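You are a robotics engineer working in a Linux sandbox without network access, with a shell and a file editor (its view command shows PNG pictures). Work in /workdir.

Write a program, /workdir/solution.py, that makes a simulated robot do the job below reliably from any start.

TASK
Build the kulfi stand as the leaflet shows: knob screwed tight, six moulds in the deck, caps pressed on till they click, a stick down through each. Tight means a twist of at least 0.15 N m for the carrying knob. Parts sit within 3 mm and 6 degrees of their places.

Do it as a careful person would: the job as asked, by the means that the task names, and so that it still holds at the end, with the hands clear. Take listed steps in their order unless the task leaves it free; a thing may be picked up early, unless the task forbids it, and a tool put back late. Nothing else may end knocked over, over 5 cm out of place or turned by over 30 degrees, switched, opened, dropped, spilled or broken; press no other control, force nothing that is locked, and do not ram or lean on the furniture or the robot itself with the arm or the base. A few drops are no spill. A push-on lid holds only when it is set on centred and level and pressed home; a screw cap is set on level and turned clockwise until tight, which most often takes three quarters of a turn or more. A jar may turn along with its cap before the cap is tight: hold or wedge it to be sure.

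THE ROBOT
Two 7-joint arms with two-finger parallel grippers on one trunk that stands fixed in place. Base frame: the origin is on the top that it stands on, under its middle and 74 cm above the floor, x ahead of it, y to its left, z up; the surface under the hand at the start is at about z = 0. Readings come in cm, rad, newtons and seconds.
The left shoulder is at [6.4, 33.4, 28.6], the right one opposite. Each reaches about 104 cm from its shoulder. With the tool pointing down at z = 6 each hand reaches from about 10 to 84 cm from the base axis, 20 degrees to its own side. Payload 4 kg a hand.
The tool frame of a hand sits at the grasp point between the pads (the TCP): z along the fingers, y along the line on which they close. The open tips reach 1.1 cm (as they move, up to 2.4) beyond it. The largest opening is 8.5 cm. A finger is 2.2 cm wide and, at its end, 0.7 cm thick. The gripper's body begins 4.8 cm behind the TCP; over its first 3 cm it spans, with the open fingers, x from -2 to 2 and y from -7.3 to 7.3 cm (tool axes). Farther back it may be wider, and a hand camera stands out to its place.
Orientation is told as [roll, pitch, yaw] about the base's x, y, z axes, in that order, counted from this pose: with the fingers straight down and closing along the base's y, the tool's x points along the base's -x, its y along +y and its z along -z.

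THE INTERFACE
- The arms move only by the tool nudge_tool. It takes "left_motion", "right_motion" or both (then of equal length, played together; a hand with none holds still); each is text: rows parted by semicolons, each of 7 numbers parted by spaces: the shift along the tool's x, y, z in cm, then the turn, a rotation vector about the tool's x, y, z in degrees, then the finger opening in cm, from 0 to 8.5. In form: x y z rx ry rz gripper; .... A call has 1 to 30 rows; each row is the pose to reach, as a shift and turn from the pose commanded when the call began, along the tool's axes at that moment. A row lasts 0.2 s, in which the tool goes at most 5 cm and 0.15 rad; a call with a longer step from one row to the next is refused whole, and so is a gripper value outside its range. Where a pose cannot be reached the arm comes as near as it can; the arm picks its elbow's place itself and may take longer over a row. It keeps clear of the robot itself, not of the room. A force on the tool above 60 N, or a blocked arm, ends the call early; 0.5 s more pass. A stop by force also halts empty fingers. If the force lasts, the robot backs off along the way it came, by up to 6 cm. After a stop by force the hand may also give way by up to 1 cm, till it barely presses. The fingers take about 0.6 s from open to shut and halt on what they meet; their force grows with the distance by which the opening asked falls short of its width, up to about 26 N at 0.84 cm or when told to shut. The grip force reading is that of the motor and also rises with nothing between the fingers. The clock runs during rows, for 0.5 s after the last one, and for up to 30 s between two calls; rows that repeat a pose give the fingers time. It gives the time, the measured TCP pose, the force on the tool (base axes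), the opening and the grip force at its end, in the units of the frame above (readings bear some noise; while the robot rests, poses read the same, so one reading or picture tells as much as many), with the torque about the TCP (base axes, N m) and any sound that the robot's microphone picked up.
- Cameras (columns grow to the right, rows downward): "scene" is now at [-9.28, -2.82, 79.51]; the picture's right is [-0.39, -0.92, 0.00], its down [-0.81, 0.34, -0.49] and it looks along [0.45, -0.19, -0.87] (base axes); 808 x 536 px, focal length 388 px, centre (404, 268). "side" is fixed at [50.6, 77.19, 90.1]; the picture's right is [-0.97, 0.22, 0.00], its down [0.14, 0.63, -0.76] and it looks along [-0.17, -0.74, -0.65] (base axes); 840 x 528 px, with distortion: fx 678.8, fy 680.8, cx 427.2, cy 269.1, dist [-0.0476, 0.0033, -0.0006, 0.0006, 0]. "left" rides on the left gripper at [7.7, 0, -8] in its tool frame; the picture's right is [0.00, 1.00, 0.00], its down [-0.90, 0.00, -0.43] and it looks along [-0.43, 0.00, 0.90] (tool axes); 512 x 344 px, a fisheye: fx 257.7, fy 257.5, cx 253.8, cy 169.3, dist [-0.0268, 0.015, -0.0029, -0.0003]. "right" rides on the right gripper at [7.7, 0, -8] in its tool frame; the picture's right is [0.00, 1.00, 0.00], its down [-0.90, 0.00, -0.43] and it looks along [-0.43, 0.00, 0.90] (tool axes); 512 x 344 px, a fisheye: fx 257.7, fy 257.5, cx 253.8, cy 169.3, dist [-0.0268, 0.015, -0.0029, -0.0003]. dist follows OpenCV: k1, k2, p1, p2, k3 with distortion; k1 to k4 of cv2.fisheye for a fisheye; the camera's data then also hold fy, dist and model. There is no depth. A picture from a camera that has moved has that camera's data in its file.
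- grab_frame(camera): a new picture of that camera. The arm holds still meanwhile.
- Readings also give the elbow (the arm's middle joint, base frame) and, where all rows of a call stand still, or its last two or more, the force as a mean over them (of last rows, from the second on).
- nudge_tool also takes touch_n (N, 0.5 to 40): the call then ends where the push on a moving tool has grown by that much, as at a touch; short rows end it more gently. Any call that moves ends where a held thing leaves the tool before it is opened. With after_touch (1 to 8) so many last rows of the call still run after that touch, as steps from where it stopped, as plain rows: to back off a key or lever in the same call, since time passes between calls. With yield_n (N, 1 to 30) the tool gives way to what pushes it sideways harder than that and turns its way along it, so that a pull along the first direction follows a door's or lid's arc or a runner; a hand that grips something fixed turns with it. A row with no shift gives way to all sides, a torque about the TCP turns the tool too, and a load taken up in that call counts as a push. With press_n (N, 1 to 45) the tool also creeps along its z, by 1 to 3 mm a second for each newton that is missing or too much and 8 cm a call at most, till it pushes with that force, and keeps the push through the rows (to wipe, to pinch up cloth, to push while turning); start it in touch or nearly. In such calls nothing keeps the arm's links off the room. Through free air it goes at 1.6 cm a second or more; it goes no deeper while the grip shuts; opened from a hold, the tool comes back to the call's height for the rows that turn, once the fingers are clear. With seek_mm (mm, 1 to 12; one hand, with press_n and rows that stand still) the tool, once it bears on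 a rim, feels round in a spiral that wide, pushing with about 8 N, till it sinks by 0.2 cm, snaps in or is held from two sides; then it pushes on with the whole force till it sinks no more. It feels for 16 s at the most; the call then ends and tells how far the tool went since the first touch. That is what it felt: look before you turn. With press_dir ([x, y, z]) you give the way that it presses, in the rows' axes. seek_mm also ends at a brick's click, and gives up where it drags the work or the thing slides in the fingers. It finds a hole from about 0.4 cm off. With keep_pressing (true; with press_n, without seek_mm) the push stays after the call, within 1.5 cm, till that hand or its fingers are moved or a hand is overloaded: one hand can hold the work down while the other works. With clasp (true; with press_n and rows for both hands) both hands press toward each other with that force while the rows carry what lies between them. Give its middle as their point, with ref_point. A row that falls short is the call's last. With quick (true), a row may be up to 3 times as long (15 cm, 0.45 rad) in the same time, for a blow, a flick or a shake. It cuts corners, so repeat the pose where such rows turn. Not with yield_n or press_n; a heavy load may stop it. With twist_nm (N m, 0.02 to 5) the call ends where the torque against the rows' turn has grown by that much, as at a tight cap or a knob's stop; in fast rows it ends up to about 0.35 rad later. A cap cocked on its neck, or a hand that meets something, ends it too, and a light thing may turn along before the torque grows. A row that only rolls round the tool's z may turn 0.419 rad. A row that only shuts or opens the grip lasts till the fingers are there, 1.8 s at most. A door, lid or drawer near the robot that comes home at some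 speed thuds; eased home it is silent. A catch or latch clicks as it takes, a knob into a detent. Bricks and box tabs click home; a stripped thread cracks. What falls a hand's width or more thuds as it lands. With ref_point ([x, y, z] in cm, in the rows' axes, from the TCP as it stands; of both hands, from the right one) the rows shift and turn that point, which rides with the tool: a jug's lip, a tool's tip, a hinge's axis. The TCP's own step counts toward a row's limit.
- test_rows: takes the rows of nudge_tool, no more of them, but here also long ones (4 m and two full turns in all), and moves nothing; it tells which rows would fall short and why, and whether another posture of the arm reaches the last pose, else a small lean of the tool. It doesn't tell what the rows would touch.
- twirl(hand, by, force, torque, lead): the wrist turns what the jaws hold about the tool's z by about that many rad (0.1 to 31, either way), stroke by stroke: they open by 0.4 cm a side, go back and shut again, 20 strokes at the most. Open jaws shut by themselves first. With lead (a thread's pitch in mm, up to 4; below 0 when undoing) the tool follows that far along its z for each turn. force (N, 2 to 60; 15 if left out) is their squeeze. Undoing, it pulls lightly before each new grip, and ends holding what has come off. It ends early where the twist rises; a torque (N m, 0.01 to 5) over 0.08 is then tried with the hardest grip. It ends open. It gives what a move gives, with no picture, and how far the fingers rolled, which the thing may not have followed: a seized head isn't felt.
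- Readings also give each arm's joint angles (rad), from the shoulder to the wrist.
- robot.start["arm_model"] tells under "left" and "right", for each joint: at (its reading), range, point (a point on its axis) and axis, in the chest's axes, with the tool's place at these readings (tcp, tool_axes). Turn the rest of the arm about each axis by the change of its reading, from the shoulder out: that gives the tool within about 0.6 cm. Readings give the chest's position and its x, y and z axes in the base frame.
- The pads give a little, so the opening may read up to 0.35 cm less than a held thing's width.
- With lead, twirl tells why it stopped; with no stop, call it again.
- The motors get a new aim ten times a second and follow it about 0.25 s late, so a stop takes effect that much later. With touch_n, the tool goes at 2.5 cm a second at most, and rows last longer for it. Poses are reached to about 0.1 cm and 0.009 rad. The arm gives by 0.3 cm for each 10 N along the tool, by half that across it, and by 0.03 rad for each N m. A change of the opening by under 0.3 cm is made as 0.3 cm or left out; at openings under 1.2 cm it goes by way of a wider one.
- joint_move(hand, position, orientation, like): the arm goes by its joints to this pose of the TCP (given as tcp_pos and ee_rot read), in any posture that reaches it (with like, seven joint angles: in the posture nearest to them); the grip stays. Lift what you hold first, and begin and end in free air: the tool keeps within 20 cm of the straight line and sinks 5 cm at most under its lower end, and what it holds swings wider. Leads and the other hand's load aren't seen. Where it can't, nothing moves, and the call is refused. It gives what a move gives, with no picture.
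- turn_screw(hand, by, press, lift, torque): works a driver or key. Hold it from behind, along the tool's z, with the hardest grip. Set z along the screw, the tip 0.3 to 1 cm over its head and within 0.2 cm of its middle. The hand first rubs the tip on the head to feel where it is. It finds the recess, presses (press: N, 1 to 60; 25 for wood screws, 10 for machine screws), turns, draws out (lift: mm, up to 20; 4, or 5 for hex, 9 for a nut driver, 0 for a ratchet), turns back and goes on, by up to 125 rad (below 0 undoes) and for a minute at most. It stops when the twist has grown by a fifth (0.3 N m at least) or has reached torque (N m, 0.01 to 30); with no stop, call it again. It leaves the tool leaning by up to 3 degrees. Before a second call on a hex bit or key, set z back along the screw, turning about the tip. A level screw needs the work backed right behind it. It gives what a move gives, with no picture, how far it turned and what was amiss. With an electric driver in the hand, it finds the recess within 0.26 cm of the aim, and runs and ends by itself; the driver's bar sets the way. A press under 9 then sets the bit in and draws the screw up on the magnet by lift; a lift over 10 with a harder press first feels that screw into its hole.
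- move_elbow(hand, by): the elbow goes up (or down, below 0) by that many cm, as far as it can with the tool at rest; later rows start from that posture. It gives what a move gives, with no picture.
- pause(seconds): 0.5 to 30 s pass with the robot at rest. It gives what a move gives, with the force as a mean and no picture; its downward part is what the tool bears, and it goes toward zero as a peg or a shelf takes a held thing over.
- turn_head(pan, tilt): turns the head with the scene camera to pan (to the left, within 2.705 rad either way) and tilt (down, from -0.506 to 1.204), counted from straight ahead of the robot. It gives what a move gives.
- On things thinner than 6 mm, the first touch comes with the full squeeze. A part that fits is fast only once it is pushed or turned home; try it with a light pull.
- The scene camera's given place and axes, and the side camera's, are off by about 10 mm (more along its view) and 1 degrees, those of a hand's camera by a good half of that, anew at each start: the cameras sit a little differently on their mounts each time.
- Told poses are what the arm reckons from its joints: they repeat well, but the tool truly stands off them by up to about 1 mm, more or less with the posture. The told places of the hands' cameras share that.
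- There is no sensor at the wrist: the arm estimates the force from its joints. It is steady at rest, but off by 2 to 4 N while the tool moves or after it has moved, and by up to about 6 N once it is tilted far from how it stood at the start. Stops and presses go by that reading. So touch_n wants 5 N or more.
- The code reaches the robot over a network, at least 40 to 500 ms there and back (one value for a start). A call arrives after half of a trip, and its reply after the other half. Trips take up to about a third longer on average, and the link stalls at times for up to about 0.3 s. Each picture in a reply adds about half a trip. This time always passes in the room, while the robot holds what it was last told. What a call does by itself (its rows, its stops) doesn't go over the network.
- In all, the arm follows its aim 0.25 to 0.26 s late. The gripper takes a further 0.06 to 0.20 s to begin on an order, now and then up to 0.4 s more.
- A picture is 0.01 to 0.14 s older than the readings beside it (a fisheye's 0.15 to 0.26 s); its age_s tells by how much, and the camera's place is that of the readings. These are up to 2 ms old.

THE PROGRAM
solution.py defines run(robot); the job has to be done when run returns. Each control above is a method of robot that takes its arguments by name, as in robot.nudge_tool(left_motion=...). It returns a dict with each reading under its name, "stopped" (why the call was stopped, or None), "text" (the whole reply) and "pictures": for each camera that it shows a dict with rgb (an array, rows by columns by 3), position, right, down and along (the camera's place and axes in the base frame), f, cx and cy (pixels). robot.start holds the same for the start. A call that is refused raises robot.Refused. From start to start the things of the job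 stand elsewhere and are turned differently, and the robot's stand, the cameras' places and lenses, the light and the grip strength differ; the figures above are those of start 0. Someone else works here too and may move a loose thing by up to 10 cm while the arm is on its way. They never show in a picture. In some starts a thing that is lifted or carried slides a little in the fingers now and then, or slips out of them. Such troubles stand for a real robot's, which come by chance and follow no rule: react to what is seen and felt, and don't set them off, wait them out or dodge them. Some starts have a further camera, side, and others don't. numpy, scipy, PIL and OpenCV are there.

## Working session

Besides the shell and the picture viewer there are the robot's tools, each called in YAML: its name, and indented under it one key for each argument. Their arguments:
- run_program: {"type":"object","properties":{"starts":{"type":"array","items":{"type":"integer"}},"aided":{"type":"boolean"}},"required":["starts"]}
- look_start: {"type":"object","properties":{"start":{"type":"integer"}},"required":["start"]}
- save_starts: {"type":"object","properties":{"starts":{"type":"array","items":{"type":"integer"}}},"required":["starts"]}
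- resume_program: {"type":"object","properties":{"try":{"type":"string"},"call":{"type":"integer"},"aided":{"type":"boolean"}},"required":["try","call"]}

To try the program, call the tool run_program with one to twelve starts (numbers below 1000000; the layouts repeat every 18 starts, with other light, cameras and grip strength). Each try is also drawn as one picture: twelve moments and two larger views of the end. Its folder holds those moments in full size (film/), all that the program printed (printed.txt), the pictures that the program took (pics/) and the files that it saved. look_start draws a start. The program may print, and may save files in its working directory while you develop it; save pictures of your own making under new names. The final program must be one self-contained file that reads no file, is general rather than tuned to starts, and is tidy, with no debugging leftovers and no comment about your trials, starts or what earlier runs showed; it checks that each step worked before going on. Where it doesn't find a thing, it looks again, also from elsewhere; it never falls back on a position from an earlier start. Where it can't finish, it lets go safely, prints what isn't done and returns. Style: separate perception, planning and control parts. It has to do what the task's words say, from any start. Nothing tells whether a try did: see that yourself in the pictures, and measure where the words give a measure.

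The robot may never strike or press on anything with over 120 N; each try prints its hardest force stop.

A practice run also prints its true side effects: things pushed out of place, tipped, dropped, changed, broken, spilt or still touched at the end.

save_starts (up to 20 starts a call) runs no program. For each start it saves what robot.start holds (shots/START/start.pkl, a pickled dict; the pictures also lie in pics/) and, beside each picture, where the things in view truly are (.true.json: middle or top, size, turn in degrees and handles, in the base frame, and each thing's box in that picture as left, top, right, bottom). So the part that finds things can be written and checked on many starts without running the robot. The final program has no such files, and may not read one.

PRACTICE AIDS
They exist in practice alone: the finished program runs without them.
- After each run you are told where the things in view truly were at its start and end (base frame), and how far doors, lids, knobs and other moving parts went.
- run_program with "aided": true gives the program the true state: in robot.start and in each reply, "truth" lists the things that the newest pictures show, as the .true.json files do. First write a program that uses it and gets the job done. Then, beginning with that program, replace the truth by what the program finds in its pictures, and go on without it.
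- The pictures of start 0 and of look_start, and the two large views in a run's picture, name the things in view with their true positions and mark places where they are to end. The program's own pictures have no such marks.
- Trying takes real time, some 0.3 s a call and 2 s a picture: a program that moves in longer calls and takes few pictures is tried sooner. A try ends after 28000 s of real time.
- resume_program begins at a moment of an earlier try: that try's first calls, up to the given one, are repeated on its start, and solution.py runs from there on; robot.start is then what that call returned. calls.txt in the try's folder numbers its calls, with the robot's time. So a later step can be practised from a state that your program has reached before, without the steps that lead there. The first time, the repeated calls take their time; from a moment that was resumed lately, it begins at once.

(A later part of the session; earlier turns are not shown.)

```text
truly, at the start (base frame, cm): kulfi stand base middle [35.6, -6.0, 4.4], turned -88.0 degrees; six-hole deck middle [43.1, 27.2, 1.1], turned -93.0 degrees; kulfi mould middle [11.9, -0.5, 4.3], turned -129.0 degrees; bamboo stick middle [35.9, -27.4, 7.4], turned 98.0 degrees; kulfi mould middle [13.9, 20.3, 4.3], turned -56.0 degrees; bamboo stick middle [36.5, -31.9, 7.4], turned 98.0 degrees; kulfi mould middle [17.2, 13.0, 4.3], turned -72.0 degrees; bamboo stick middle [37.2, -36.3, 7.4], turned 98.0 degrees; kulfi mould middle [20.6, 0.0, 4.3], turned -126.0 degrees; bamboo stick middle [39.8, -26.8, 7.4], turned 98.0 degrees; kulfi mould middle [36.9, 9.5, 4.3], turned 88.0 degrees; bamboo stick middle [40.5, -31.3, 7.4], turned 98.0 degrees; kulfi mould middle [25.0, 19.6, 4.3], turned -167.0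 degrees; bamboo stick middle [41.1, -35.7, 7.4], turned 98.0 degrees; carrying knob middle [44.8, 9.4, 1.4], turned -82.0 degrees; mould cap middle [11.0, -9.4, 1.0], turned 70.0 degrees
truly, at the end (base frame, cm): kulfi stand base middle [35.6, -6.0, 4.4], turned -88.0 degrees; six-hole deck middle [43.1, 27.2, 1.1], turned -93.0 degrees; kulfi mould middle [11.9, -0.5, 4.3], turned -129.0 degrees; bamboo stick middle [35.9, -27.4, 7.4], turned 98.0 degrees; kulfi mould middle [13.9, 20.3, 4.3], turned -56.0 degrees; bamboo stick middle [36.5, -31.9, 7.4], turned 98.0 degrees; kulfi mould middle [17.2, 13.0, 4.3], turned -72.0 degrees; bamboo stick middle [37.2, -36.3, 7.4], turned 98.0 degrees; kulfi mould middle [20.6, 0.0, 4.3], turned -126.0 degrees; bamboo stick middle [39.8, -26.8, 7.4], turned 98.0 degrees; kulfi mould middle [36.9, 9.5, 4.3], turned 88.0 degrees; bamboo stick middle [40.5, -31.3, 7.4], turned 98.0 degrees; kulfi mould middle [25.0, 19.6, 4.3], turned -167.0 degrees; bamboo stick middle [41.1, -35.7, 7.4], turned 98.0 degrees; carrying knob middle [44.8, 9.4, 1.4], turned -82.0 degrees; mould cap middle [11.0, -9.4, 1.0], turned 70.0 degrees
.32 -5.47 32.  ] -> [45.38, -5.48, 32.02] [0.002, 0.0, -2.527] F [-0.2, 1.7, 0.7] M [-0.35, -0.17, 0.02] w 8.5 0.0 q [0.4, 0.44, -0.33, 1.28, 0.14, 1.45, -0.11] t 33.2 
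r fly [32.75 -8.91 26.  ] -> [32.81, -8.9, 26.05] [0.002, -0.003, -1.007] F [-1.7, -0.9, 0.4] M [0.11, -0.15, 0.08] w 8.5 0.1 q [0.17, 0.24, -0.68, 1.8, 0.17, 1.16, 1.22] t 36.2 
r fly [22.96 -5.86 30.  ] -> [22.99, -5.89, 30.02] [0.002, 0.0, -2.133] F [0.7, -0.4, -0.4] M [0.12, 0.04, -0.13] w 8.5 0.0 q [0.43, 0.08, -0.62, 1.82, 0.05, 1.26, -0.06] t 38.8 
r fly [ 19.03 -66.36  33.81] -> [18.99, -66.41, 33.87] [-0.005, -0.002, 1.942] F [0.6, 0.3, -1.1] M [-0.01, 0.09, 0.06] w 8.5 0.1 q [-0.78, 0.12, 0.49, 1.64, -0.06, 1.4, 0.08] t 43.5 
r fly [ 15.32 -67.77  34.  ] -> [15.31, -67.8, 34.02] [-0.003, -0.002, 1.833] F [0.2, 1.5, 0.0] M [-0.17, 0.01, 0.06] w 8.5 0.1 q [-0.84, 0.12, 0.55, 1.64, -0.07, 1.4, 0.09] t 44.3 
l fly [41.67 65.12 32.  ] -> [41.62, 65.21, 32.05] [-0.002, -0.002, -2.407] F [0.3, 0.8, -0.4] M [-0.04, 0.07, 0.03] w 8.5 0.1 q [-0.85, 0.42, -0.18, 1.28, 0.07, 1.44, -0.06] t 47.4 
l fly [35.49 53.65 26.  ] -> [35.43, 53.68, 26.12] [-0.002, -0.002, 2.351] F [-1.2, 1.1, 1.4] M [-0.11, -0.08, -0.08] w 8.5 0.1 q [-1.04, 0.21, -0.51, 1.81, 0.12, 1.15, 1.28] t 50.5 
l fly [49.83 36.83 32.  ] -> [49.78, 36.87, 32.09] [-0.002, -0.002, -3.055] F [1.5, 0.8, 1.0] M [-0.2, 0.22, -0.06] w 8.5 0.0 q [-0.1, 0.32, -0.01, 1.43, 0.0, 1.4, 0.0] t 52.8 
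l fly [37.69 28.55 26.  ] -> [37.71, 28.59, 25.96] [0.0, 0.003, -1.887] F [0.1, 0.1, -0.3] M [-0.05, 0.03, -0.06] w 8.5 0.1 q [0.18, 0.09, 0.05, 1.93, -0.0, 1.12, -1.39] t 56.1 
l fly [45.32  5.47 32.  ] -> [45.32, 5.42, 31.97] [-0.004, 0.0, 2.533] F [-0.5, 2.0, 1.0] M [-0.21, -0.16, 0.03] w 8.5 0.1 q [0.4, 0.44, -0.34, 1.28, 0.15, 1.45, -0.12] t 59.8 
l fly [32.75  8.91 26.  ] -> [32.7, 8.96, 25.95] [-0.002, -0.002, 1.007] F [0.2, 0.2, 2.7] M [0.07, 0.06, -0.04] w 8.5 0.0 q [0.16, 0.24, -0.7, 1.81, 0.17, 1.15, 1.22] t 62.7 
l fly [22.96  5.86 30.  ] -> [22.93, 5.89, 29.98] [-0.002, 0.0, 2.128] F [0.7, -0.3, 0.5] M [0.24, 0.1, -0.08] w 8.5 0.1 q [0.42, 0.08, -0.63, 1.82, 0.05, 1.26, -0.05] t 65.4 
l fly [19.03 66.36 33.81] -> [18.99, 66.37, 33.81] [0.005, -0.002, -1.937] F [0.4, -1.4, 1.1] M [0.27, -0.02, -0.01] w 8.5 0.0 q [-0.78, 0.12, 0.48, 1.65, -0.06, 1.4, 0.07] t 70.1 
l fly [15.32 67.77 34.  ] -> [15.4, 67.73, 33.97] [0.0, -0.002, -1.834] F [0.7, -0.1, 1.2] M [0.12, 0.16, 0.01] w 8.5 0.1 q [-0.85, 0.12, 0.54, 1.64, -0.06, 1.4, 0.08] t 71.7

start 7: the program ran to its end; ended at 82 s after 39 calls; force stops 0; side effects: none; picture: runs/011_start7/film.png
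truly, at the start (base frame, cm): kulfi stand base middle [40.9, -30.0, 4.4], turned -97.0 degrees; six-hole deck middle [48.4, 1.8, 1.1], turned -90.0 degrees; kulfi mould middle [23.7, 5.4, 4.3], turned 60.0 degrees; bamboo stick middle [41.9, -48.8, 7.4], turned 93.0 degrees; kulfi mould middle [18.3, -10.4, 4.3], turned -156.0 degrees; bamboo stick middle [42.1, -53.3, 7.4], turned 93.0 degrees; kulfi mould middle [28.0, -7.9, 4.3], turned -41.0 degrees; bamboo stick middle [42.3, -57.8, 7.4], turned 93.0 degrees; kulfi mould middle [39.7, -12.6, 4.3], turned 13.0 degrees; bamboo stick middle [45.9, -48.6, 7.4], turned 93.0 degrees; kulfi mould middle [49.1, -13.2, 4.3], turned -49.0 degrees; bamboo stick middle [46.1, -53.1, 7.4], turned 93.0 degrees; kulfi mould middle [25.9, -19.5, 4.3], turned -11.0 degrees; bamboo stick middle [46.3, -57.6, 7.4], turned 93.0 degrees; carrying knob middle [51.8, -44.0, 1.4], turned 125.0 degrees; mould cap middle [27.5, -63.9, 1.0], turned -107.0 degrees
truly, at the end (base frame, cm): kulfi stand base middle [40.9, -30.0, 4.4], turned -97.0 degrees; six-hole deck middle [48.4, 1.8, 1.1], turned -90.0 degrees; kulfi mould middle [23.7, 5.4, 4.3], turned 60.0 degrees; bamboo stick middle [41.9, -48.8, 7.4], turned 93.0 degrees; kulfi mould middle [18.3, -10.4, 4.3], turned -156.0 degrees; bamboo stick middle [42.1, -53.3, 7.4], turned 93.0 degrees; kulfi mould middle [28.0, -7.9, 4.3], turned -41.0 degrees; bamboo stick middle [42.3, -57.8, 7.4], turned 93.0 degrees; kulfi mould middle [39.7, -12.6, 4.3], turned 13.0 degrees; bamboo stick middle [45.9, -48.6, 7.4], turned 93.0 degrees; kulfi mould middle [49.1, -13.2, 4.3], turned -49.0 degrees; bamboo stick middle [46.1, -53.1, 7.4], turned 93.0 degrees; kulfi mould middle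 [25.9, -19.5, 4.3], turned -11.0 degrees; bamboo stick middle [46.3, -57.6, 7.4], turned 93.0 degrees; carrying knob middle [51.8, -44.0, 1.4], turned 125.0 degrees; mould cap middle [27.5, -63.9, 1.0], turned -107.0 degrees
.31, -5.42, 31.93] [0.003, -0.005, -2.529] F [-0.2, -0.5, 0.0] M [0.15, -0.16, 0.02] w 8.51 0.0 q [0.4, 0.44, -0.35, 1.28, 0.15, 1.45, -0.12] t 35.9 
r fly [32.75 -8.91 26.  ] -> [32.73, -8.96, 25.97] [0.004, -0.002, -1.005] F [-0.2, -0.1, 0.6] M [0.03, -0.04, 0.07] w 8.51 0.1 q [0.16, 0.24, -0.7, 1.81, 0.17, 1.15, 1.22] t 39.5 
r fly [22.96 -5.86 30.  ] -> [22.97, -5.85, 30.04] [0.002, 0.005, -2.135] F [-1.8, -0.4, 0.5] M [0.16, -0.41, -0.02] w 8.51 0.1 q [0.42, 0.08, -0.63, 1.82, 0.05, 1.25, -0.06] t 42.7 
r fly [ 19.03 -66.36  33.81] -> [19.11, -66.34, 33.79] [-0.003, 0.0, 1.948] F [-1.8, -0.7, 1.7] M [0.11, -0.3, -0.1] w 8.51 0.0 q [-0.78, 0.12, 0.48, 1.65, -0.06, 1.39, 0.08] t 48.8 
r fly [ 15.32 -67.77  34.  ] -> [15.42, -67.76, 34.0] [-0.002, 0.0, 1.829] F [-1.3, -0.8, 0.6] M [0.07, -0.29, 0.0] w 8.51 0.1 q [-0.85, 0.12, 0.53, 1.64, -0.06, 1.4, 0.08] t 50.0 
l fly [41.67 65.12 32.  ] -> [41.58, 65.2, 32.04] [-0.002, 0.002, -2.408] F [0.4, -1.2, -1.1] M [0.12, -0.05, -0.11] w 8.51 0.0 q [-0.86, 0.42, -0.2, 1.29, 0.09, 1.44, -0.07] t 53.7 
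l fly [35.49 53.65 26.  ] -> [35.51, 53.68, 25.98] [-0.004, 0.0, 2.353] F [-0.7, 0.9, -0.5] M [-0.17, -0.01, -0.05] w 8.51 0.0 q [-1.03, 0.21, -0.5, 1.81, 0.11, 1.14, 1.28] t 57.9 
l fly [49.83 36.83 32.  ] -> [49.84, 36.77, 31.97] [-0.004, -0.001, -3.054] F [1.2, 0.0, -1.0] M [-0.14, 0.11, -0.01] w 8.51 0.0 q [-0.09, 0.32, -0.01, 1.43, 0.0, 1.39, -0.0] t 60.8 
l fly [37.69 28.55 26.  ] -> [37.73, 28.57, 26.05] [0.0, 0.005, -1.88] F [1.5, 0.9, -0.9] M [-0.17, 0.32, 0.01] w 8.51 0.0 q [0.19, 0.08, 0.05, 1.93, 0.0, 1.13, -1.4] t 64.0 
l fly [45.32  5.47 32.  ] -> [45.32, 5.5, 31.96] [0.0, -0.003, 2.531] F [0.3, -0.5, -0.7] M [0.11, 0.04, -0.04] w 8.51 0.0 q [0.4, 0.44, -0.34, 1.28, 0.14, 1.45, -0.11] t 68.3 
l fly [32.75  8.91 26.  ] -> [32.81, 8.99, 26.03] [0.002, -0.004, 1.009] F [0.0, -0.3, -0.7] M [-0.04, -0.11, 0.07] w 8.51 0.0 q [0.17, 0.24, -0.69, 1.8, 0.17, 1.16, 1.22] t 71.9 
l fly [22.96  5.86 30.  ] -> [23.03, 5.91, 30.0] [-0.003, 0.0, 2.126] F [0.8, 1.4, -0.1] M [-0.27, 0.03, -0.05] w 8.51 0.1 q [0.43, 0.08, -0.62, 1.82, 0.05, 1.26, -0.05] t 75.0 
l fly [19.03 66.36 33.81] -> [19.06, 66.39, 33.81] [0.004, -0.002, -1.946] F [0.3, 0.6, -1.4] M [-0.07, 0.05, -0.03] w 8.51 0.0 q [-0.78, 0.12, 0.49, 1.64, -0.06, 1.4, 0.08] t 81.2 
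l fly [15.32 67.77 34.  ] -> [15.33, 67.71, 33.99] [0.004, -0.002, -1.834] F [-1.3, 1.0, 0.1] M [-0.17, -0.15, -0.15] w 8.51 0.1 q [-0.84, 0.12, 0.54, 1.64, -0.07, 1.4, 0.09] t 82.2

start 8: the program ran to its end; ended at 71 s after 38 calls; force stops 0; side effects: none; picture: runs/011_start8/film.png
truly, at the start (base frame, cm): kulfi stand base middle [36.8, -29.0, 4.4], turned -91.0 degrees; six-hole deck middle [42.7, 2.4, 1.1], turned -97.0 degrees; kulfi mould middle [18.1, -18.2, 4.3], turned -157.0 degrees; bamboo stick middle [43.3, -49.4, 7.4], turned 95.0 degrees; kulfi mould middle [31.2, -12.6, 4.3], turned 130.0 degrees; bamboo stick middle [43.6, -53.9, 7.4], turned 95.0 degrees; kulfi mould middle [1.2, -12.7, 4.3], turned 7.0 degrees; bamboo stick middle [44.0, -58.4, 7.4], turned 95.0 degrees; kulfi mould middle [14.8, -36.5, 4.3], turned 74.0 degrees; bamboo stick middle [47.3, -49.1, 7.4], turned 95.0 degrees; kulfi mould middle [38.9, -12.3, 4.3], turned 81.0 degrees; bamboo stick middle [47.6, -53.6, 7.4], turned 95.0 degrees; kulfi mould middle [24.4, -0.3, 4.3], turned 86.0 degrees; bamboo stick middle [48.0, -58.0, 7.4], turned 95.0 degrees; carrying knob middle [55.8, -59.3, 1.4], turned 154.0 degrees; mould cap middle [27.5, -46.9, 1.0], turned 0.0 degrees
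truly, at the end (base frame, cm): kulfi stand base middle [36.8, -29.0, 4.4], turned -91.0 degrees; six-hole deck middle [42.7, 2.4, 1.1], turned -97.0 degrees; kulfi mould middle [18.1, -18.2, 4.3], turned -157.0 degrees; bamboo stick middle [43.3, -49.4, 7.4], turned 95.0 degrees; kulfi mould middle [31.2, -12.6, 4.3], turned 130.0 degrees; bamboo stick middle [43.6, -53.9, 7.4], turned 95.0 degrees; kulfi mould middle [1.2, -12.7, 4.3], turned 7.0 degrees; bamboo stick middle [44.0, -58.4, 7.4], turned 95.0 degrees; kulfi mould middle [14.8, -36.5, 4.3], turned 74.0 degrees; bamboo stick middle [47.3, -49.1, 7.4], turned 95.0 degrees; kulfi mould middle [38.9, -12.3, 4.3], turned 81.0 degrees; bamboo stick middle [47.6, -53.6, 7.4], turned 95.0 degrees; kulfi mould middle [24.4, -0.3, 4.3], turned 86.0 degrees; bamboo stick middle [48.0, -58.0, 7.4], turned 95.0 degrees; carrying knob middle [55.8, -59.3, 1.4], turned 154.0 degrees; mould cap middle [27.5, -46.9, 1.0], turned 0.0 degrees
.38, -5.46, 31.94] [0.006, -0.002, -2.533] F [0.1, -0.3, -0.3] M [0.1, 0.13, -0.01] w 8.51 0.0 q [0.41, 0.44, -0.33, 1.28, 0.14, 1.45, -0.12] t 31.7 
r fly [32.75 -8.91 26.  ] -> [32.78, -8.99, 25.98] [0.004, 0.002, -1.008] F [2.0, 1.8, 1.0] M [-0.35, 0.36, 0.09] w 8.51 0.1 q [0.17, 0.24, -0.68, 1.81, 0.16, 1.15, 1.23] t 34.7 
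r fly [22.96 -5.86 30.  ] -> [22.99, -5.87, 29.99] [0.003, -0.002, -2.131] F [2.4, 1.9, -1.4] M [-0.39, 0.31, 0.03] w 8.51 0.0 q [0.43, 0.08, -0.62, 1.82, 0.05, 1.26, -0.06] t 37.3 
r fly [ 19.03 -66.36  33.81] -> [18.98, -66.37, 33.8] [-0.003, 0.003, 1.944] F [2.5, 1.1, -0.6] M [-0.17, 0.26, 0.04] w 8.51 0.0 q [-0.78, 0.11, 0.49, 1.65, -0.06, 1.39, 0.08] t 42.0 
r fly [ 15.32 -67.77  34.  ] -> [15.35, -67.75, 33.97] [-0.002, 0.004, 1.832] F [2.2, 1.5, -1.0] M [-0.11, 0.45, -0.09] w 8.51 0.0 q [-0.84, 0.12, 0.54, 1.64, -0.06, 1.4, 0.08] t 42.8 
l fly [41.67 65.12 32.  ] -> [41.56, 65.23, 31.98] [0.0, 0.003, -2.407] F [0.7, -1.9, 3.0] M [0.27, 0.09, -0.15] w 8.51 0.0 q [-0.85, 0.42, -0.18, 1.29, 0.07, 1.43, -0.06] t 45.8 
l fly [35.49 53.65 26.  ] -> [35.5, 53.69, 26.05] [0.0, -0.003, 2.353] F [0.3, 0.5, 2.0] M [0.04, -0.01, -0.06] w 8.51 0.1 q [-1.04, 0.22, -0.52, 1.81, 0.12, 1.15, 1.27] t 49.5 
l fly [49.83 36.83 32.  ] -> [49.81, 36.94, 32.05] [-0.002, -0.002, -3.054] F [-1.1, -1.2, 1.8] M [0.23, -0.24, -0.08] w 8.51 0.1 q [-0.1, 0.32, -0.01, 1.43, 0.0, 1.4, 0.0] t 52.4 
l fly [37.69 28.55 26.  ] -> [37.68, 28.57, 26.02] [0.0, 0.002, -1.885] F [-1.3, -0.2, 1.9] M [-0.05, -0.24, -0.08] w 8.51 0.0 q [0.18, 0.09, 0.05, 1.93, -0.0, 1.13, -1.39] t 55.7 
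l fly [45.32  5.47 32.  ] -> [45.34, 5.44, 31.92] [-0.003, -0.004, 2.534] F [-0.8, 1.1, 3.0] M [-0.09, -0.09, -0.12] w 8.51 0.0 q [0.4, 0.44, -0.34, 1.28, 0.14, 1.45, -0.12] t 59.4 
l fly [32.75  8.91 26.  ] -> [32.73, 8.98, 25.99] [-0.002, 0.003, 1.004] F [0.1, -1.7, 0.9] M [0.33, -0.08, 0.02] w 8.51 0.1 q [0.16, 0.24, -0.69, 1.81, 0.16, 1.15, 1.23] t 62.3 
l fly [22.96  5.86 30.  ] -> [22.93, 5.89, 30.02] [-0.002, 0.002, 2.131] F [-1.0, 1.0, 0.9] M [-0.18, -0.21, -0.1] w 8.51 0.1 q [0.42, 0.08, -0.63, 1.82, 0.05, 1.26, -0.05] t 64.9 
l fly [19.03 66.36 33.81] -> [19.01, 66.35, 33.8] [0.001, -0.002, -1.948] F [1.1, -0.1, 1.9] M [0.06, 0.05, -0.11] w 8.51 0.0 q [-0.78, 0.12, 0.48, 1.65, -0.06, 1.4, 0.08] t 69.7 
l fly [15.32 67.77 34.  ] -> [15.32, 67.8, 33.99] [0.0, -0.002, -1.834] F [0.3, -3.4, 0.2] M [0.51, 0.03, -0.14] w 8.51 0.0 q [-0.85, 0.12, 0.54, 1.64, -0.06, 1.4, 0.09] t 70.5

start 9: the program ran to its end; ended at 70 s after 38 calls; force stops 0; side effects: none; picture: runs/011_start9/film.png
truly, at the start (base frame, cm): kulfi stand base middle [39.5, -9.2, 4.4], turned -86.0 degrees; six-hole deck middle [49.5, 23.2, 1.1], turned -89.0 degrees; kulfi mould middle [33.6, 9.8, 4.3], turned -12.0 degrees; bamboo stick middle [34.7, -32.4, 7.4], turned 100.0 degrees; kulfi mould middle [40.8, 6.4, 4.3], turned 6.0 degrees; bamboo stick middle [35.4, -36.8, 7.4], turned 100.0 degrees; kulfi mould middle [29.7, 21.7, 4.3], turned -106.0 degrees; bamboo stick middle [36.2, -41.3, 7.4], turned 100.0 degrees; kulfi mould middle [18.5, -7.0, 4.3], turned -6.0 degrees; bamboo stick middle [38.6, -31.7, 7.4], turned 100.0 degrees; kulfi mould middle [14.5, 6.0, 4.3], turned 66.0 degrees; bamboo stick middle [39.4, -36.1, 7.4], turned 100.0 degrees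; kulfi mould middle [22.5, 10.3, 4.3], turned -11.0 degrees; bamboo stick middle [40.2, -40.6, 7.4], turned 100.0 degrees; carrying knob middle [46.4, -27.8, 1.4], turned 0.0 degrees; mould cap middle [15.2, -44.3, 1.0], turned 49.0 degrees
truly, at the end (base frame, cm): kulfi stand base middle [39.5, -9.2, 4.4], turned -86.0 degrees; six-hole deck middle [49.5, 23.2, 1.1], turned -89.0 degrees; kulfi mould middle [33.6, 9.8, 4.3], turned -12.0 degrees; bamboo stick middle [34.7, -32.4, 7.4], turned 100.0 degrees; kulfi mould middle [40.8, 6.4, 4.3], turned 6.0 degrees; bamboo stick middle [35.4, -36.8, 7.4], turned 100.0 degrees; kulfi mould middle [29.7, 21.7, 4.3], turned -106.0 degrees; bamboo stick middle [36.2, -41.3, 7.4], turned 100.0 degrees; kulfi mould middle [18.5, -7.0, 4.3], turned -6.0 degrees; bamboo stick middle [38.6, -31.7, 7.4], turned 100.0 degrees; kulfi mould middle [14.5, 6.0, 4.3], turned 66.0 degrees; bamboo stick middle [39.4, -36.1, 7.4], turned 100.0 degrees; kulfi mould middle [22.5, 10.3, 4.3], turned -11.0 degrees; bamboo stick middle [40.2, -40.6, 7.4], turned 100.0 degrees; carrying knob middle [46.4, -27.8, 1.4], turned 0.0 degrees; mould cap middle [15.2, -44.3, 1.0], turned 49.0 degrees
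45.35, -5.43, 31.98] [-0.002, 0.002, -2.529] F [-1.5, -2.2, -1.1] M [0.25, -0.39, -0.03] w 8.53 0.0 q [0.4, 0.44, -0.34, 1.28, 0.14, 1.44, -0.11] t 31.6 
r fly [32.75 -8.91 26.  ] -> [32.73, -8.96, 26.04] [0.004, -0.004, -1.007] F [-0.8, 0.8, -1.0] M [-0.13, -0.1, -0.1] w 8.53 0.0 q [0.17, 0.24, -0.69, 1.81, 0.17, 1.15, 1.22] t 34.5 
r fly [22.96 -5.86 30.  ] -> [22.99, -5.87, 29.98] [0.003, 0.004, -2.133] F [-0.1, -0.1, 1.0] M [0.04, -0.05, -0.02] w 8.53 0.0 q [0.42, 0.08, -0.63, 1.82, 0.05, 1.25, -0.06] t 37.0 
r fly [ 19.03 -66.36  33.81] -> [19.03, -66.38, 33.82] [-0.002, 0.0, 1.944] F [-2.9, 0.4, 1.1] M [-0.12, -0.39, 0.02] w 8.53 0.0 q [-0.78, 0.12, 0.48, 1.65, -0.06, 1.4, 0.08] t 41.7 
r fly [ 15.32 -67.77  34.  ] -> [15.3, -67.81, 33.97] [-0.002, 0.0, 1.831] F [0.1, -0.3, -0.8] M [-0.03, 0.0, 0.09] w 8.53 0.1 q [-0.85, 0.12, 0.54, 1.64, -0.06, 1.4, 0.08] t 42.5 
l fly [41.67 65.12 32.  ] -> [41.59, 65.13, 31.99] [0.003, 0.0, -2.405] F [0.2, 2.0, -0.9] M [-0.24, -0.01, -0.15] w 8.53 0.0 q [-0.85, 0.42, -0.17, 1.29, 0.07, 1.44, -0.06] t 45.6 
l fly [35.49 53.65 26.  ] -> [35.55, 53.66, 26.0] [0.0, -0.002, 2.358] F [3.7, 1.3, -0.2] M [-0.05, 0.66, 0.06] w 8.53 0.1 q [-1.03, 0.22, -0.51, 1.81, 0.12, 1.15, 1.27] t 49.2 
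l fly [49.83 36.83 32.  ] -> [49.8, 36.95, 31.98] [-0.002, 0.0, -3.054] F [-0.1, -0.2, -0.7] M [-0.09, -0.04, -0.07] w 8.53 0.0 q [-0.1, 0.32, -0.01, 1.44, 0.0, 1.39, 0.0] t 52.1 
l fly [37.69 28.55 26.  ] -> [37.72, 28.51, 25.98] [0.001, 0.002, -1.88] F [0.6, 2.0, -0.7] M [-0.14, -0.02, -0.02] w 8.53 0.0 q [0.18, 0.08, 0.05, 1.93, -0.0, 1.12, -1.39] t 55.4 
l fly [45.32  5.47 32.  ] -> [45.35, 5.39, 31.98] [-0.002, -0.005, 2.53] F [1.9, 1.8, -0.5] M [-0.26, 0.32, -0.08] w 8.53 0.1 q [0.4, 0.44, -0.34, 1.27, 0.14, 1.45, -0.12] t 58.9 
l fly [32.75  8.91 26.  ] -> [32.74, 8.96, 26.0] [-0.004, -0.005, 1.009] F [1.2, -0.1, 0.5] M [0.08, 0.08, -0.05] w 8.53 0.1 q [0.17, 0.24, -0.69, 1.81, 0.17, 1.15, 1.22] t 61.8 
l fly [22.96  5.86 30.  ] -> [23.0, 5.8, 30.04] [-0.002, 0.0, 2.131] F [2.9, 0.5, -2.1] M [0.2, 0.41, -0.14] w 8.53 0.1 q [0.43, 0.08, -0.63, 1.82, 0.05, 1.26, -0.06] t 64.3 
l fly [19.03 66.36 33.81] -> [18.99, 66.37, 33.83] [0.002, -0.002, -1.948] F [0.5, -1.1, -2.4] M [0.28, -0.01, -0.03] w 8.53 0.0 q [-0.78, 0.12, 0.48, 1.65, -0.06, 1.4, 0.08] t 69.2 
l fly [15.32 67.77 34.  ] -> [15.35, 67.77, 34.03] [0.0, -0.002, -1.83] F [2.0, -0.5, -1.0] M [0.32, 0.16, -0.09] w 8.53 0.1 q [-0.84, 0.12, 0.54, 1.64, -0.06, 1.4, 0.08] t 70.0

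start 10: the program crashed; ended at 46 s after 25 calls; force stops 1, the hardest at 64 N; side effects: none; picture: runs/011_start10/film.png
truly, at the start (base frame, cm): kulfi stand base middle [39.7, -54.1, 4.4], turned -170.0 degrees; six-hole deck middle [48.4, -17.3, 1.1], turned -97.0 degrees; kulfi mould middle [13.7, -20.9, 4.3], turned 14.0 degrees; bamboo stick middle [42.8, -70.5, 7.4], turned 90.0 degrees; kulfi mould middle [34.9, -33.0, 4.3], turned -53.0 degrees; bamboo stick middle [42.8, -75.0, 7.4], turned 90.0 degrees; kulfi mould middle [28.4, -13.4, 4.3], turned -6.0 degrees; bamboo stick middle [42.8, -79.5, 7.4], turned 90.0 degrees; kulfi mould middle [23.8, -28.7, 4.3], turned 108.0 degrees; bamboo stick middle [46.8, -70.5, 7.4], turned 90.0 degrees; kulfi mould middle [16.8, -7.5, 4.3], turned -136.0 degrees; bamboo stick middle [46.8, -75.0, 7.4], turned 90.0 degrees; kulfi mould middle [23.8, -42.8, 4.3], turned 114.0 degrees; bamboo stick middle [46.8, -79.5, 7.4], turned 90.0 degrees; carrying knob middle [46.9, -35.8, 1.4], turned -15.0 degrees; mould cap middle [26.4, -75.7, 1.0], turned 133.0 degrees
truly, at the end (base frame, cm): kulfi stand base middle [39.7, -54.1, 4.4], turned -170.0 degrees; six-hole deck middle [48.4, -17.3, 1.1], turned -97.0 degrees; kulfi mould middle [13.7, -20.9, 4.3], turned 14.0 degrees; bamboo stick middle [42.8, -70.5, 7.4], turned 90.0 degrees; kulfi mould middle [34.9, -33.0, 4.3], turned -53.0 degrees; bamboo stick middle [42.8, -75.0, 7.4], turned 90.0 degrees; kulfi mould middle [28.4, -13.4, 4.3], turned -6.0 degrees; bamboo stick middle [42.8, -79.5, 7.4], turned 90.0 degrees; kulfi mould middle [23.8, -28.7, 4.3], turned 108.0 degrees; bamboo stick middle [46.8, -70.5, 7.4],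 turned 90.0 degrees; kulfi mould middle [16.8, -7.5, 4.3], turned -136.0 degrees; bamboo stick middle [46.8, -75.0, 7.4], turned 90.0 degrees; kulfi mould middle [23.8, -42.8, 4.3], turned 114.0 degrees; bamboo stick middle [46.8, -79.5, 7.4], turned 90.0 degrees; carrying knob middle [46.9, -35.8, 1.4], turned -15.0 degrees; mould cap middle [26.4, -75.7, 1.0], turned 133.0 degrees
, 0.05] w 8.52 0.2 q [-0.1, 0.32, -0.01, 1.43, 0.0, 1.39, 0.0] t 24.6 
     | stops so far: 1, the hardest at 64 N
r fly [ 37.69 -28.55  26.  ] -> [37.76, -28.59, 25.99] [-0.003, 0.002, 1.885] F [0.3, -1.0, 2.4] M [0.22, 0.02, 0.16] w 8.52 0.0 q [0.18, 0.08, 0.05, 1.93, -0.0, 1.12, -1.39] t 28.1 
     | stops so far: 1, the hardest at 64 N
r fly [45.32 -5.47 32.  ] -> [45.31, -5.46, 31.89] [0.005, -0.003, -2.529] F [0.1, 0.2, 1.7] M [0.01, 0.04, 0.13] w 8.52 0.1 q [0.4, 0.44, -0.34, 1.28, 0.15, 1.45, -0.12] t 31.6 
     | stops so far: 1, the hardest at 64 N
r fly [32.75 -8.91 26.  ] -> [32.73, -8.93, 25.99] [0.004, 0.0, -1.009] F [2.1, 0.2, 1.7] M [0.03, 0.15, 0.13] w 8.52 0.0 q [0.16, 0.24, -0.7, 1.81, 0.17, 1.15, 1.22] t 34.7 
     | stops so far: 1, the hardest at 64 N
r fly [22.96 -5.86 30.  ] -> [22.95, -5.89, 30.06] [-0.002, 0.003, -2.127] F [1.2, -0.4, 0.0] M [0.16, 0.22, 0.0] w 8.52 0.1 q [0.42, 0.08, -0.63, 1.82, 0.04, 1.26, -0.04] t 37.3 
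     | stops so far: 1, the hardest at 64 N
r fly [ 19.03 -66.36  33.81] -> [19.02, -66.39, 33.83] [-0.007, 0.002, 1.942] F [0.4, 0.1, 0.5] M [0.12, 0.06, 0.03] w 8.52 0.0 q [-0.78, 0.11, 0.48, 1.65, -0.06, 1.39, 0.08] t 42.2 
     | stops so far: 1, the hardest at 64 N
r fly [ 15.32 -67.77  34.  ] -> [15.31, -67.81, 33.95] [-0.003, 0.0, 1.834] F [1.4, -0.2, 2.2] M [0.03, 0.09, 0.12] w 8.52 0.0 q [-0.85, 0.12, 0.54, 1.64, -0.07, 1.4, 0.09] t 43.0 
     | stops so far: 1, the hardest at 64 N
l fly [41.67 65.12 32.  ] -> [47.0, 54.65, 31.75] [-0.095, 0.072, -2.696] F [-0.3, 1.6, 0.4] M [-0.29, -0.15, -0.01] w 8.52 0.0 q [-0.58, 0.33, -0.22, 1.44, 0.17, 1.32, -0.11] t 45.6 
     | stops so far: 1, the hardest at 64 N
SHORT
Traceback (most recent call last):
  File "solution.py", line 105, in run
    arm.fly(*pose(arm,*v));arm.shot()
    ~~~~~~~^^^^^^^^^^^^^^^
  File "solution.py", line 73, in fly
    t=time.time();o=s.r.nudge_tool(**{s.n+'_motion':s.txt(rows)});s.p,s.R=P[i:i+20][-1];s.g=g
                    ~~~~~~~~~~~~~~^^^^^^^^^^^^^^^^^^^^^^^^^^^^^^^
Refused: row 1 steps farther than a row can; nothing moved

start 11: the program ran to its end; ended at 69 s after 38 calls; force stops 0; side effects: none; picture: runs/011_start11/film.png
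truly, at the start (base frame, cm): kulfi stand base middle [40.3, -20.8, 4.4], turned -87.0 degrees; six-hole deck middle [51.4, 13.1, 1.1], turned -94.0 degrees; kulfi mould middle [25.1, -24.6, 4.3], turned 179.0 degrees; bamboo stick middle [44.2, -37.1, 7.4], turned 99.0 degrees; kulfi mould middle [29.5, 4.2, 4.3], turned 32.0 degrees; bamboo stick middle [44.9, -41.5, 7.4], turned 99.0 degrees; kulfi mould middle [8.2, 18.5, 4.3], turned -173.0 degrees; bamboo stick middle [45.6, -46.0, 7.4], turned 99.0 degrees; kulfi mould middle [26.1, -34.8, 4.3], turned -122.0 degrees; bamboo stick middle [48.1, -36.5, 7.4], turned 99.0 degrees; kulfi mould middle [40.0, -3.5, 4.3], turned -23.0 degrees; bamboo stick middle [48.8, -40.9, 7.4], turned 99.0 degrees; kulfi mould middle [23.8, -7.0, 4.3], turned -173.0 degrees; bamboo stick middle [49.5, -45.4, 7.4], turned 99.0 degrees; carrying knob middle [13.4, -40.1, 1.4], turned -160.0 degrees; mould cap middle [25.4, -16.1, 1.0], turned 175.0 degrees
truly, at the end (base frame, cm): kulfi stand base middle [40.3, -20.8, 4.4], turned -87.0 degrees; six-hole deck middle [51.4, 13.1, 1.1], turned -94.0 degrees; kulfi mould middle [25.1, -24.6, 4.3], turned 179.0 degrees; bamboo stick middle [44.2, -37.1, 7.4], turned 99.0 degrees; kulfi mould middle [29.5, 4.2, 4.3], turned 32.0 degrees; bamboo stick middle [44.9, -41.5, 7.4], turned 99.0 degrees; kulfi mould middle [8.2, 18.5, 4.3], turned -173.0 degrees; bamboo stick middle [45.6, -46.0, 7.4], turned 99.0 degrees; kulfi mould middle [26.1, -34.8, 4.3], turned -122.0 degrees; bamboo stick middle [48.1, -36.5, 7.4], turned 99.0 degrees; kulfi mould middle [40.0, -3.5, 4.3], turned -23.0 degrees; bamboo stick middle [48.8, -40.9, 7.4], turned 99.0 degrees; kulfi mould middle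 [23.8, -7.0, 4.3], turned -173.0 degrees; bamboo stick middle [49.5, -45.4, 7.4], turned 99.0 degrees; carrying knob middle [13.4, -40.1, 1.4], turned -160.0 degrees; mould cap middle [25.4, -16.1, 1.0], turned 175.0 degrees
5.52, 31.95] [0.003, -0.002, -2.531] F [-0.7, 0.5, -1.0] M [-0.08, 0.01, -0.23] w 8.52 0.1 q [0.4, 0.44, -0.34, 1.28, 0.15, 1.45, -0.12] t 31.8 
r fly [32.75 -8.91 26.  ] -> [32.77, -8.97, 25.97] [0.002, -0.002, -1.011] F [0.8, 1.4, 0.2] M [-0.41, 0.18, -0.13] w 8.52 0.1 q [0.16, 0.24, -0.7, 1.81, 0.17, 1.15, 1.22] t 34.7 
r fly [22.96 -5.86 30.  ] -> [23.01, -5.87, 29.98] [0.004, 0.0, -2.128] F [0.7, 0.2, 0.4] M [-0.03, 0.13, -0.1] w 8.52 0.0 q [0.42, 0.08, -0.63, 1.82, 0.05, 1.26, -0.05] t 37.2 
r fly [ 19.03 -66.36  33.81] -> [19.04, -66.37, 33.86] [-0.007, 0.001, 1.942] F [1.4, 1.4, -0.4] M [-0.29, 0.3, -0.08] w 8.52 0.0 q [-0.79, 0.11, 0.48, 1.65, -0.06, 1.4, 0.08] t 42.0 
r fly [ 15.32 -67.77  34.  ] -> [15.32, -67.81, 33.93] [0.0, -0.002, 1.835] F [1.0, 2.3, 0.7] M [-0.56, 0.36, 0.05] w 8.52 0.0 q [-0.85, 0.12, 0.53, 1.64, -0.06, 1.4, 0.09] t 42.8 
l fly [41.67 65.12 32.  ] -> [41.58, 65.14, 31.97] [-0.001, 0.003, -2.405] F [-1.6, -0.1, -0.9] M [0.03, -0.29, -0.17] w 8.52 0.0 q [-0.84, 0.42, -0.18, 1.29, 0.07, 1.43, -0.06] t 45.9 
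l fly [35.49 53.65 26.  ] -> [35.53, 53.64, 25.98] [-0.004, 0.0, 2.354] F [-0.8, 1.1, -0.7] M [-0.17, -0.16, -0.06] w 8.52 0.0 q [-1.04, 0.21, -0.52, 1.81, 0.12, 1.14, 1.27] t 49.6 
l fly [49.83 36.83 32.  ] -> [49.86, 36.78, 32.01] [-0.003, -0.003, -3.051] F [0.3, 0.0, -0.1] M [-0.05, 0.03, -0.13] w 8.52 0.0 q [-0.09, 0.32, -0.01, 1.43, 0.0, 1.4, -0.01] t 51.8 
l fly [37.69 28.55 26.  ] -> [37.66, 28.59, 25.96] [0.002, 0.004, -1.882] F [0.8, -1.4, -0.7] M [0.28, 0.13, -0.05] w 8.52 0.0 q [0.19, 0.08, 0.05, 1.94, -0.0, 1.12, -1.4] t 54.3 
l fly [45.32  5.47 32.  ] -> [45.37, 5.5, 31.89] [-0.004, 0.001, 2.527] F [-1.6, -0.8, -1.3] M [0.19, -0.23, -0.17] w 8.52 0.1 q [0.4, 0.44, -0.34, 1.29, 0.14, 1.44, -0.11] t 57.8 
l fly [32.75  8.91 26.  ] -> [32.85, 8.93, 25.98] [0.0, -0.002, 1.005] F [-1.2, -0.9, -0.6] M [0.2, -0.28, -0.05] w 8.52 0.0 q [0.17, 0.24, -0.69, 1.8, 0.17, 1.16, 1.23] t 60.8 
l fly [22.96  5.86 30.  ] -> [22.97, 5.85, 29.99] [-0.005, 0.002, 2.126] F [0.1, 1.3, -0.6] M [-0.15, 0.12, -0.03] w 8.52 0.1 q [0.43, 0.08, -0.62, 1.82, 0.05, 1.26, -0.05] t 63.3 
l fly [19.03 66.36 33.81] -> [19.0, 66.41, 33.85] [0.007, -0.003, -1.939] F [1.6, 0.6, -1.0] M [0.01, 0.09, -0.13] w 8.52 0.1 q [-0.78, 0.12, 0.49, 1.64, -0.06, 1.4, 0.08] t 68.0 
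l fly [15.32 67.77 34.  ] -> [15.32, 67.8, 33.97] [0.003, -0.003, -1.834] F [1.0, 0.9, -0.2] M [-0.11, 0.13, -0.09] w 8.52 0.1 q [-0.85, 0.12, 0.54, 1.64, -0.07, 1.4, 0.09] t 68.8

start 12: the program ran to its end; ended at 73 s after 38 calls; force stops 0; side effects: none; picture: runs/011_start12/film.png
truly, at the start (base frame, cm): kulfi stand base middle [37.8, -38.0, 4.4], turned -90.0 degrees; six-hole deck middle [52.5, -7.5, 1.1], turned -88.0 degrees; kulfi mould middle [20.0, -31.8, 4.3], turned -57.0 degrees; bamboo stick middle [45.1, -56.9, 7.4], turned 81.0 degrees; kulfi mould middle [24.5, -19.6, 4.3], turned -152.0 degrees; bamboo stick middle [44.4, -61.3, 7.4], turned 81.0 degrees; kulfi mould middle [31.1, -9.9, 4.3], turned -130.0 degrees; bamboo stick middle [43.6, -65.8, 7.4], turned 81.0 degrees; kulfi mould middle [11.4, -21.5, 4.3], turned 156.0 degrees; bamboo stick middle [49.0, -57.5, 7.4], turned 81.0 degrees; kulfi mould middle [37.6, -24.6, 4.3], turned -176.0 degrees; bamboo stick middle [48.3, -62.0, 7.4], turned 81.0 degrees; kulfi mould middle [22.8, -9.2, 4.3], turned 92.0 degrees; bamboo stick middle [47.6, -66.4, 7.4], turned 81.0 degrees; carrying knob middle [36.3, -63.1, 1.4], turned -103.0 degrees; mould cap middle [18.7, -75.0, 1.0], turned -50.0 degrees
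truly, at the end (base frame, cm): kulfi stand base middle [37.8, -38.0, 4.4], turned -90.0 degrees; six-hole deck middle [52.5, -7.5, 1.1], turned -88.0 degrees; kulfi mould middle [20.0, -31.8, 4.3], turned -57.0 degrees; bamboo stick middle [45.1, -56.9, 7.4], turned 81.0 degrees; kulfi mould middle [24.5, -19.6, 4.3], turned -152.0 degrees; bamboo stick middle [44.4, -61.3, 7.4], turned 81.0 degrees; kulfi mould middle [31.1, -9.9, 4.3], turned -130.0 degrees; bamboo stick middle [43.6, -65.8, 7.4], turned 81.0 degrees; kulfi mould middle [11.4, -21.5, 4.3], turned 156.0 degrees; bamboo stick middle [49.0, -57.5, 7.4], turned 81.0 degrees; kulfi mould middle [37.6, -24.6, 4.3], turned -176.0 degrees; bamboo stick middle [48.3, -62.0, 7.4], turned 81.0 degrees; kulfi mould middle [22.8, -9.2, 4.3], turned 92.0 degrees; bamboo stick middle [47.6, -66.4, 7.4], turned 81.0 degrees; carrying knob middle [36.3, -63.1, 1.4], turned -103.0 degrees; mould cap middle [18.7, -75.0, 1.0], turned -50.0 degrees
.  ] -> [45.38, -5.46, 31.96] [0.002, -0.004, -2.529] F [-0.9, -0.5, -0.2] M [0.03, -0.24, 0.03] w 8.53 0.0 q [0.4, 0.44, -0.34, 1.28, 0.14, 1.45, -0.12] t 32.9 
r fly [32.75 -8.91 26.  ] -> [32.74, -8.96, 25.96] [0.001, 0.003, -1.005] F [0.7, -0.8, 0.0] M [0.11, 0.05, 0.0] w 8.53 0.1 q [0.16, 0.24, -0.7, 1.81, 0.16, 1.15, 1.23] t 36.2 
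r fly [22.96 -5.86 30.  ] -> [23.0, -5.93, 30.05] [0.005, 0.003, -2.134] F [0.8, 1.6, -0.4] M [-0.24, -0.01, -0.02] w 8.53 0.0 q [0.42, 0.08, -0.63, 1.82, 0.05, 1.26, -0.06] t 39.0 
r fly [ 19.03 -66.36  33.81] -> [19.02, -66.39, 33.75] [-0.007, -0.002, 1.941] F [-0.9, -0.6, -0.2] M [0.07, -0.12, 0.0] w 8.53 0.2 q [-0.79, 0.12, 0.48, 1.65, -0.06, 1.4, 0.08] t 44.0 
r fly [ 15.32 -67.77  34.  ] -> [15.36, -67.81, 33.97] [-0.004, -0.002, 1.833] F [1.3, -2.0, 0.4] M [0.24, 0.15, 0.0] w 8.53 0.0 q [-0.85, 0.12, 0.53, 1.64, -0.07, 1.4, 0.08] t 45.0 
l fly [41.67 65.12 32.  ] -> [41.74, 65.12, 31.96] [-0.002, 0.001, -2.408] F [-0.1, -0.7, 0.0] M [-0.01, 0.06, 0.26] w 8.53 0.1 q [-0.86, 0.42, -0.2, 1.29, 0.09, 1.44, -0.07] t 47.6 
l fly [35.49 53.65 26.  ] -> [35.45, 53.67, 25.98] [-0.002, 0.0, 2.351] F [0.1, -1.2, 0.9] M [0.11, 0.05, 0.19] w 8.53 0.0 q [-1.03, 0.21, -0.5, 1.81, 0.11, 1.15, 1.29] t 50.8 
l fly [49.83 36.83 32.  ] -> [49.85, 36.76, 31.97] [-0.002, -0.002, -3.049] F [0.8, -0.5, 0.3] M [-0.2, 0.25, 0.01] w 8.53 0.1 q [-0.09, 0.32, -0.01, 1.44, 0.0, 1.39, -0.01] t 53.2 
l fly [37.69 28.55 26.  ] -> [37.68, 28.5, 26.02] [0.004, 0.002, -1.883] F [0.2, -0.1, 1.5] M [0.17, 0.19, 0.31] w 8.53 0.1 q [0.18, 0.08, 0.05, 1.93, -0.0, 1.12, -1.39] t 56.0 
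l fly [45.32  5.47 32.  ] -> [45.33, 5.42, 31.94] [-0.002, -0.002, 2.534] F [0.1, -0.3, 0.3] M [0.06, 0.22, 0.05] w 8.53 0.1 q [0.4, 0.44, -0.34, 1.28, 0.14, 1.45, -0.12] t 59.9 
l fly [32.75  8.91 26.  ] -> [32.74, 8.92, 25.99] [-0.005, 0.0, 1.007] F [0.6, -0.6, -0.6] M [0.14, 0.02, 0.26] w 8.53 0.1 q [0.16, 0.24, -0.69, 1.81, 0.17, 1.15, 1.23] t 63.1 
l fly [22.96  5.86 30.  ] -> [22.94, 5.83, 29.96] [-0.002, 0.003, 2.13] F [0.2, -0.9, 0.2] M [0.18, 0.06, 0.17] w 8.53 0.0 q [0.42, 0.08, -0.63, 1.82, 0.05, 1.25, -0.05] t 65.9 
l fly [19.03 66.36 33.81] -> [19.14, 66.37, 33.83] [-0.002, 0.0, -1.946] F [1.3, -2.1, -0.4] M [0.1, -0.04, 0.03] w 8.53 0.1 q [-0.78, 0.12, 0.48, 1.65, -0.05, 1.39, 0.07] t 71.7 
l fly [15.32 67.77 34.  ] -> [15.35, 67.75, 34.0] [0.0, 0.0, -1.833] F [0.0, -1.2, 0.8] M [-0.05, -0.01, 0.14] w 8.53 0.1 q [-0.84, 0.12, 0.54, 1.64, -0.06, 1.4, 0.08] t 72.7
```

```bash
ls /workdir/runs
```

```text
002_start0
003_start0
004_start0
005_start0
006_start0
007_start0
008_start0
009_start0
010_start0
011_start1
011_start10
011_start11
011_start12
011_start2
011_start3
011_start4
011_start5
011_start6
011_start7
011_start8
011_start9
```

```bash
cd /workdir && head -8 runs/011_start10/printed.txt | cut -c1-420
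```

```text
l jm [15.32 67.77 34.  ] like [-1.31, 0.12, 0.0, 1.62, 0.0, 1.4, -0.0] -> [22.47, 64.48, 34.44] [-0.069, 0.129, -2.145] F [1.3, -0.7, 2.7] M [-0.11, 0.0, 0.03] w 8.52 0.1 q [-1.02, 0.01, 0.01, 1.74, 0.07, 1.26, 0.02] t 7.2 stopped (left hand): the force on the tool passed its limit at 64 N (the readings are from
     | stops so far: 1, the hardest at 64 N
     | stopped (left hand): the force on the tool passed its limit at 64 N (the readings are from after the stop); the commanded pose is now the measured one
r go [ 41.86 -62.55  36.  ] g8.5  -> [41.87, -62.52, 36.02] [-0.002, -0.002, -0.002] F [1.1, 0.3, 1.7] M [0.03, -0.17, 0.05] w 8.52 0.0 q [-0.52, 0.36, 0.28, 1.25, -0.1, 1.54, -2.37] t 8.2 
     | stops so far: 1, the hardest at 64 N
r jm [ 15.32 -67.77  34.  ] like [-1.31, 0.12, 0.0, 1.62, -0.0, 1.4, 0.0] -> [15.32, -67.77, 34.03] [-0.002, 0.002, 1.832] F [1.6, -0.2, 0.0] M [0.14, 0.05, 0.1] w 8.52 0.0 q [-1.23, 0.12, 0.1, 1.63, -0.01, 1.4, 0.02] t 15.9 
     | stops so far: 1, the hardest at 64 N
r fly [ 41.67 -65.12  32.  ] -> [41.69, -65.07, 31.99] [0.005, -0.002, 2.407] F [0.3, -0.5, 2.1] M [-0.09, -0.07, 0.03] w 8.52 0.1 q [-0.84, 0.42, -0.17, 1.29, 0.07, 1.44, -0.06] t 18.5 
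```

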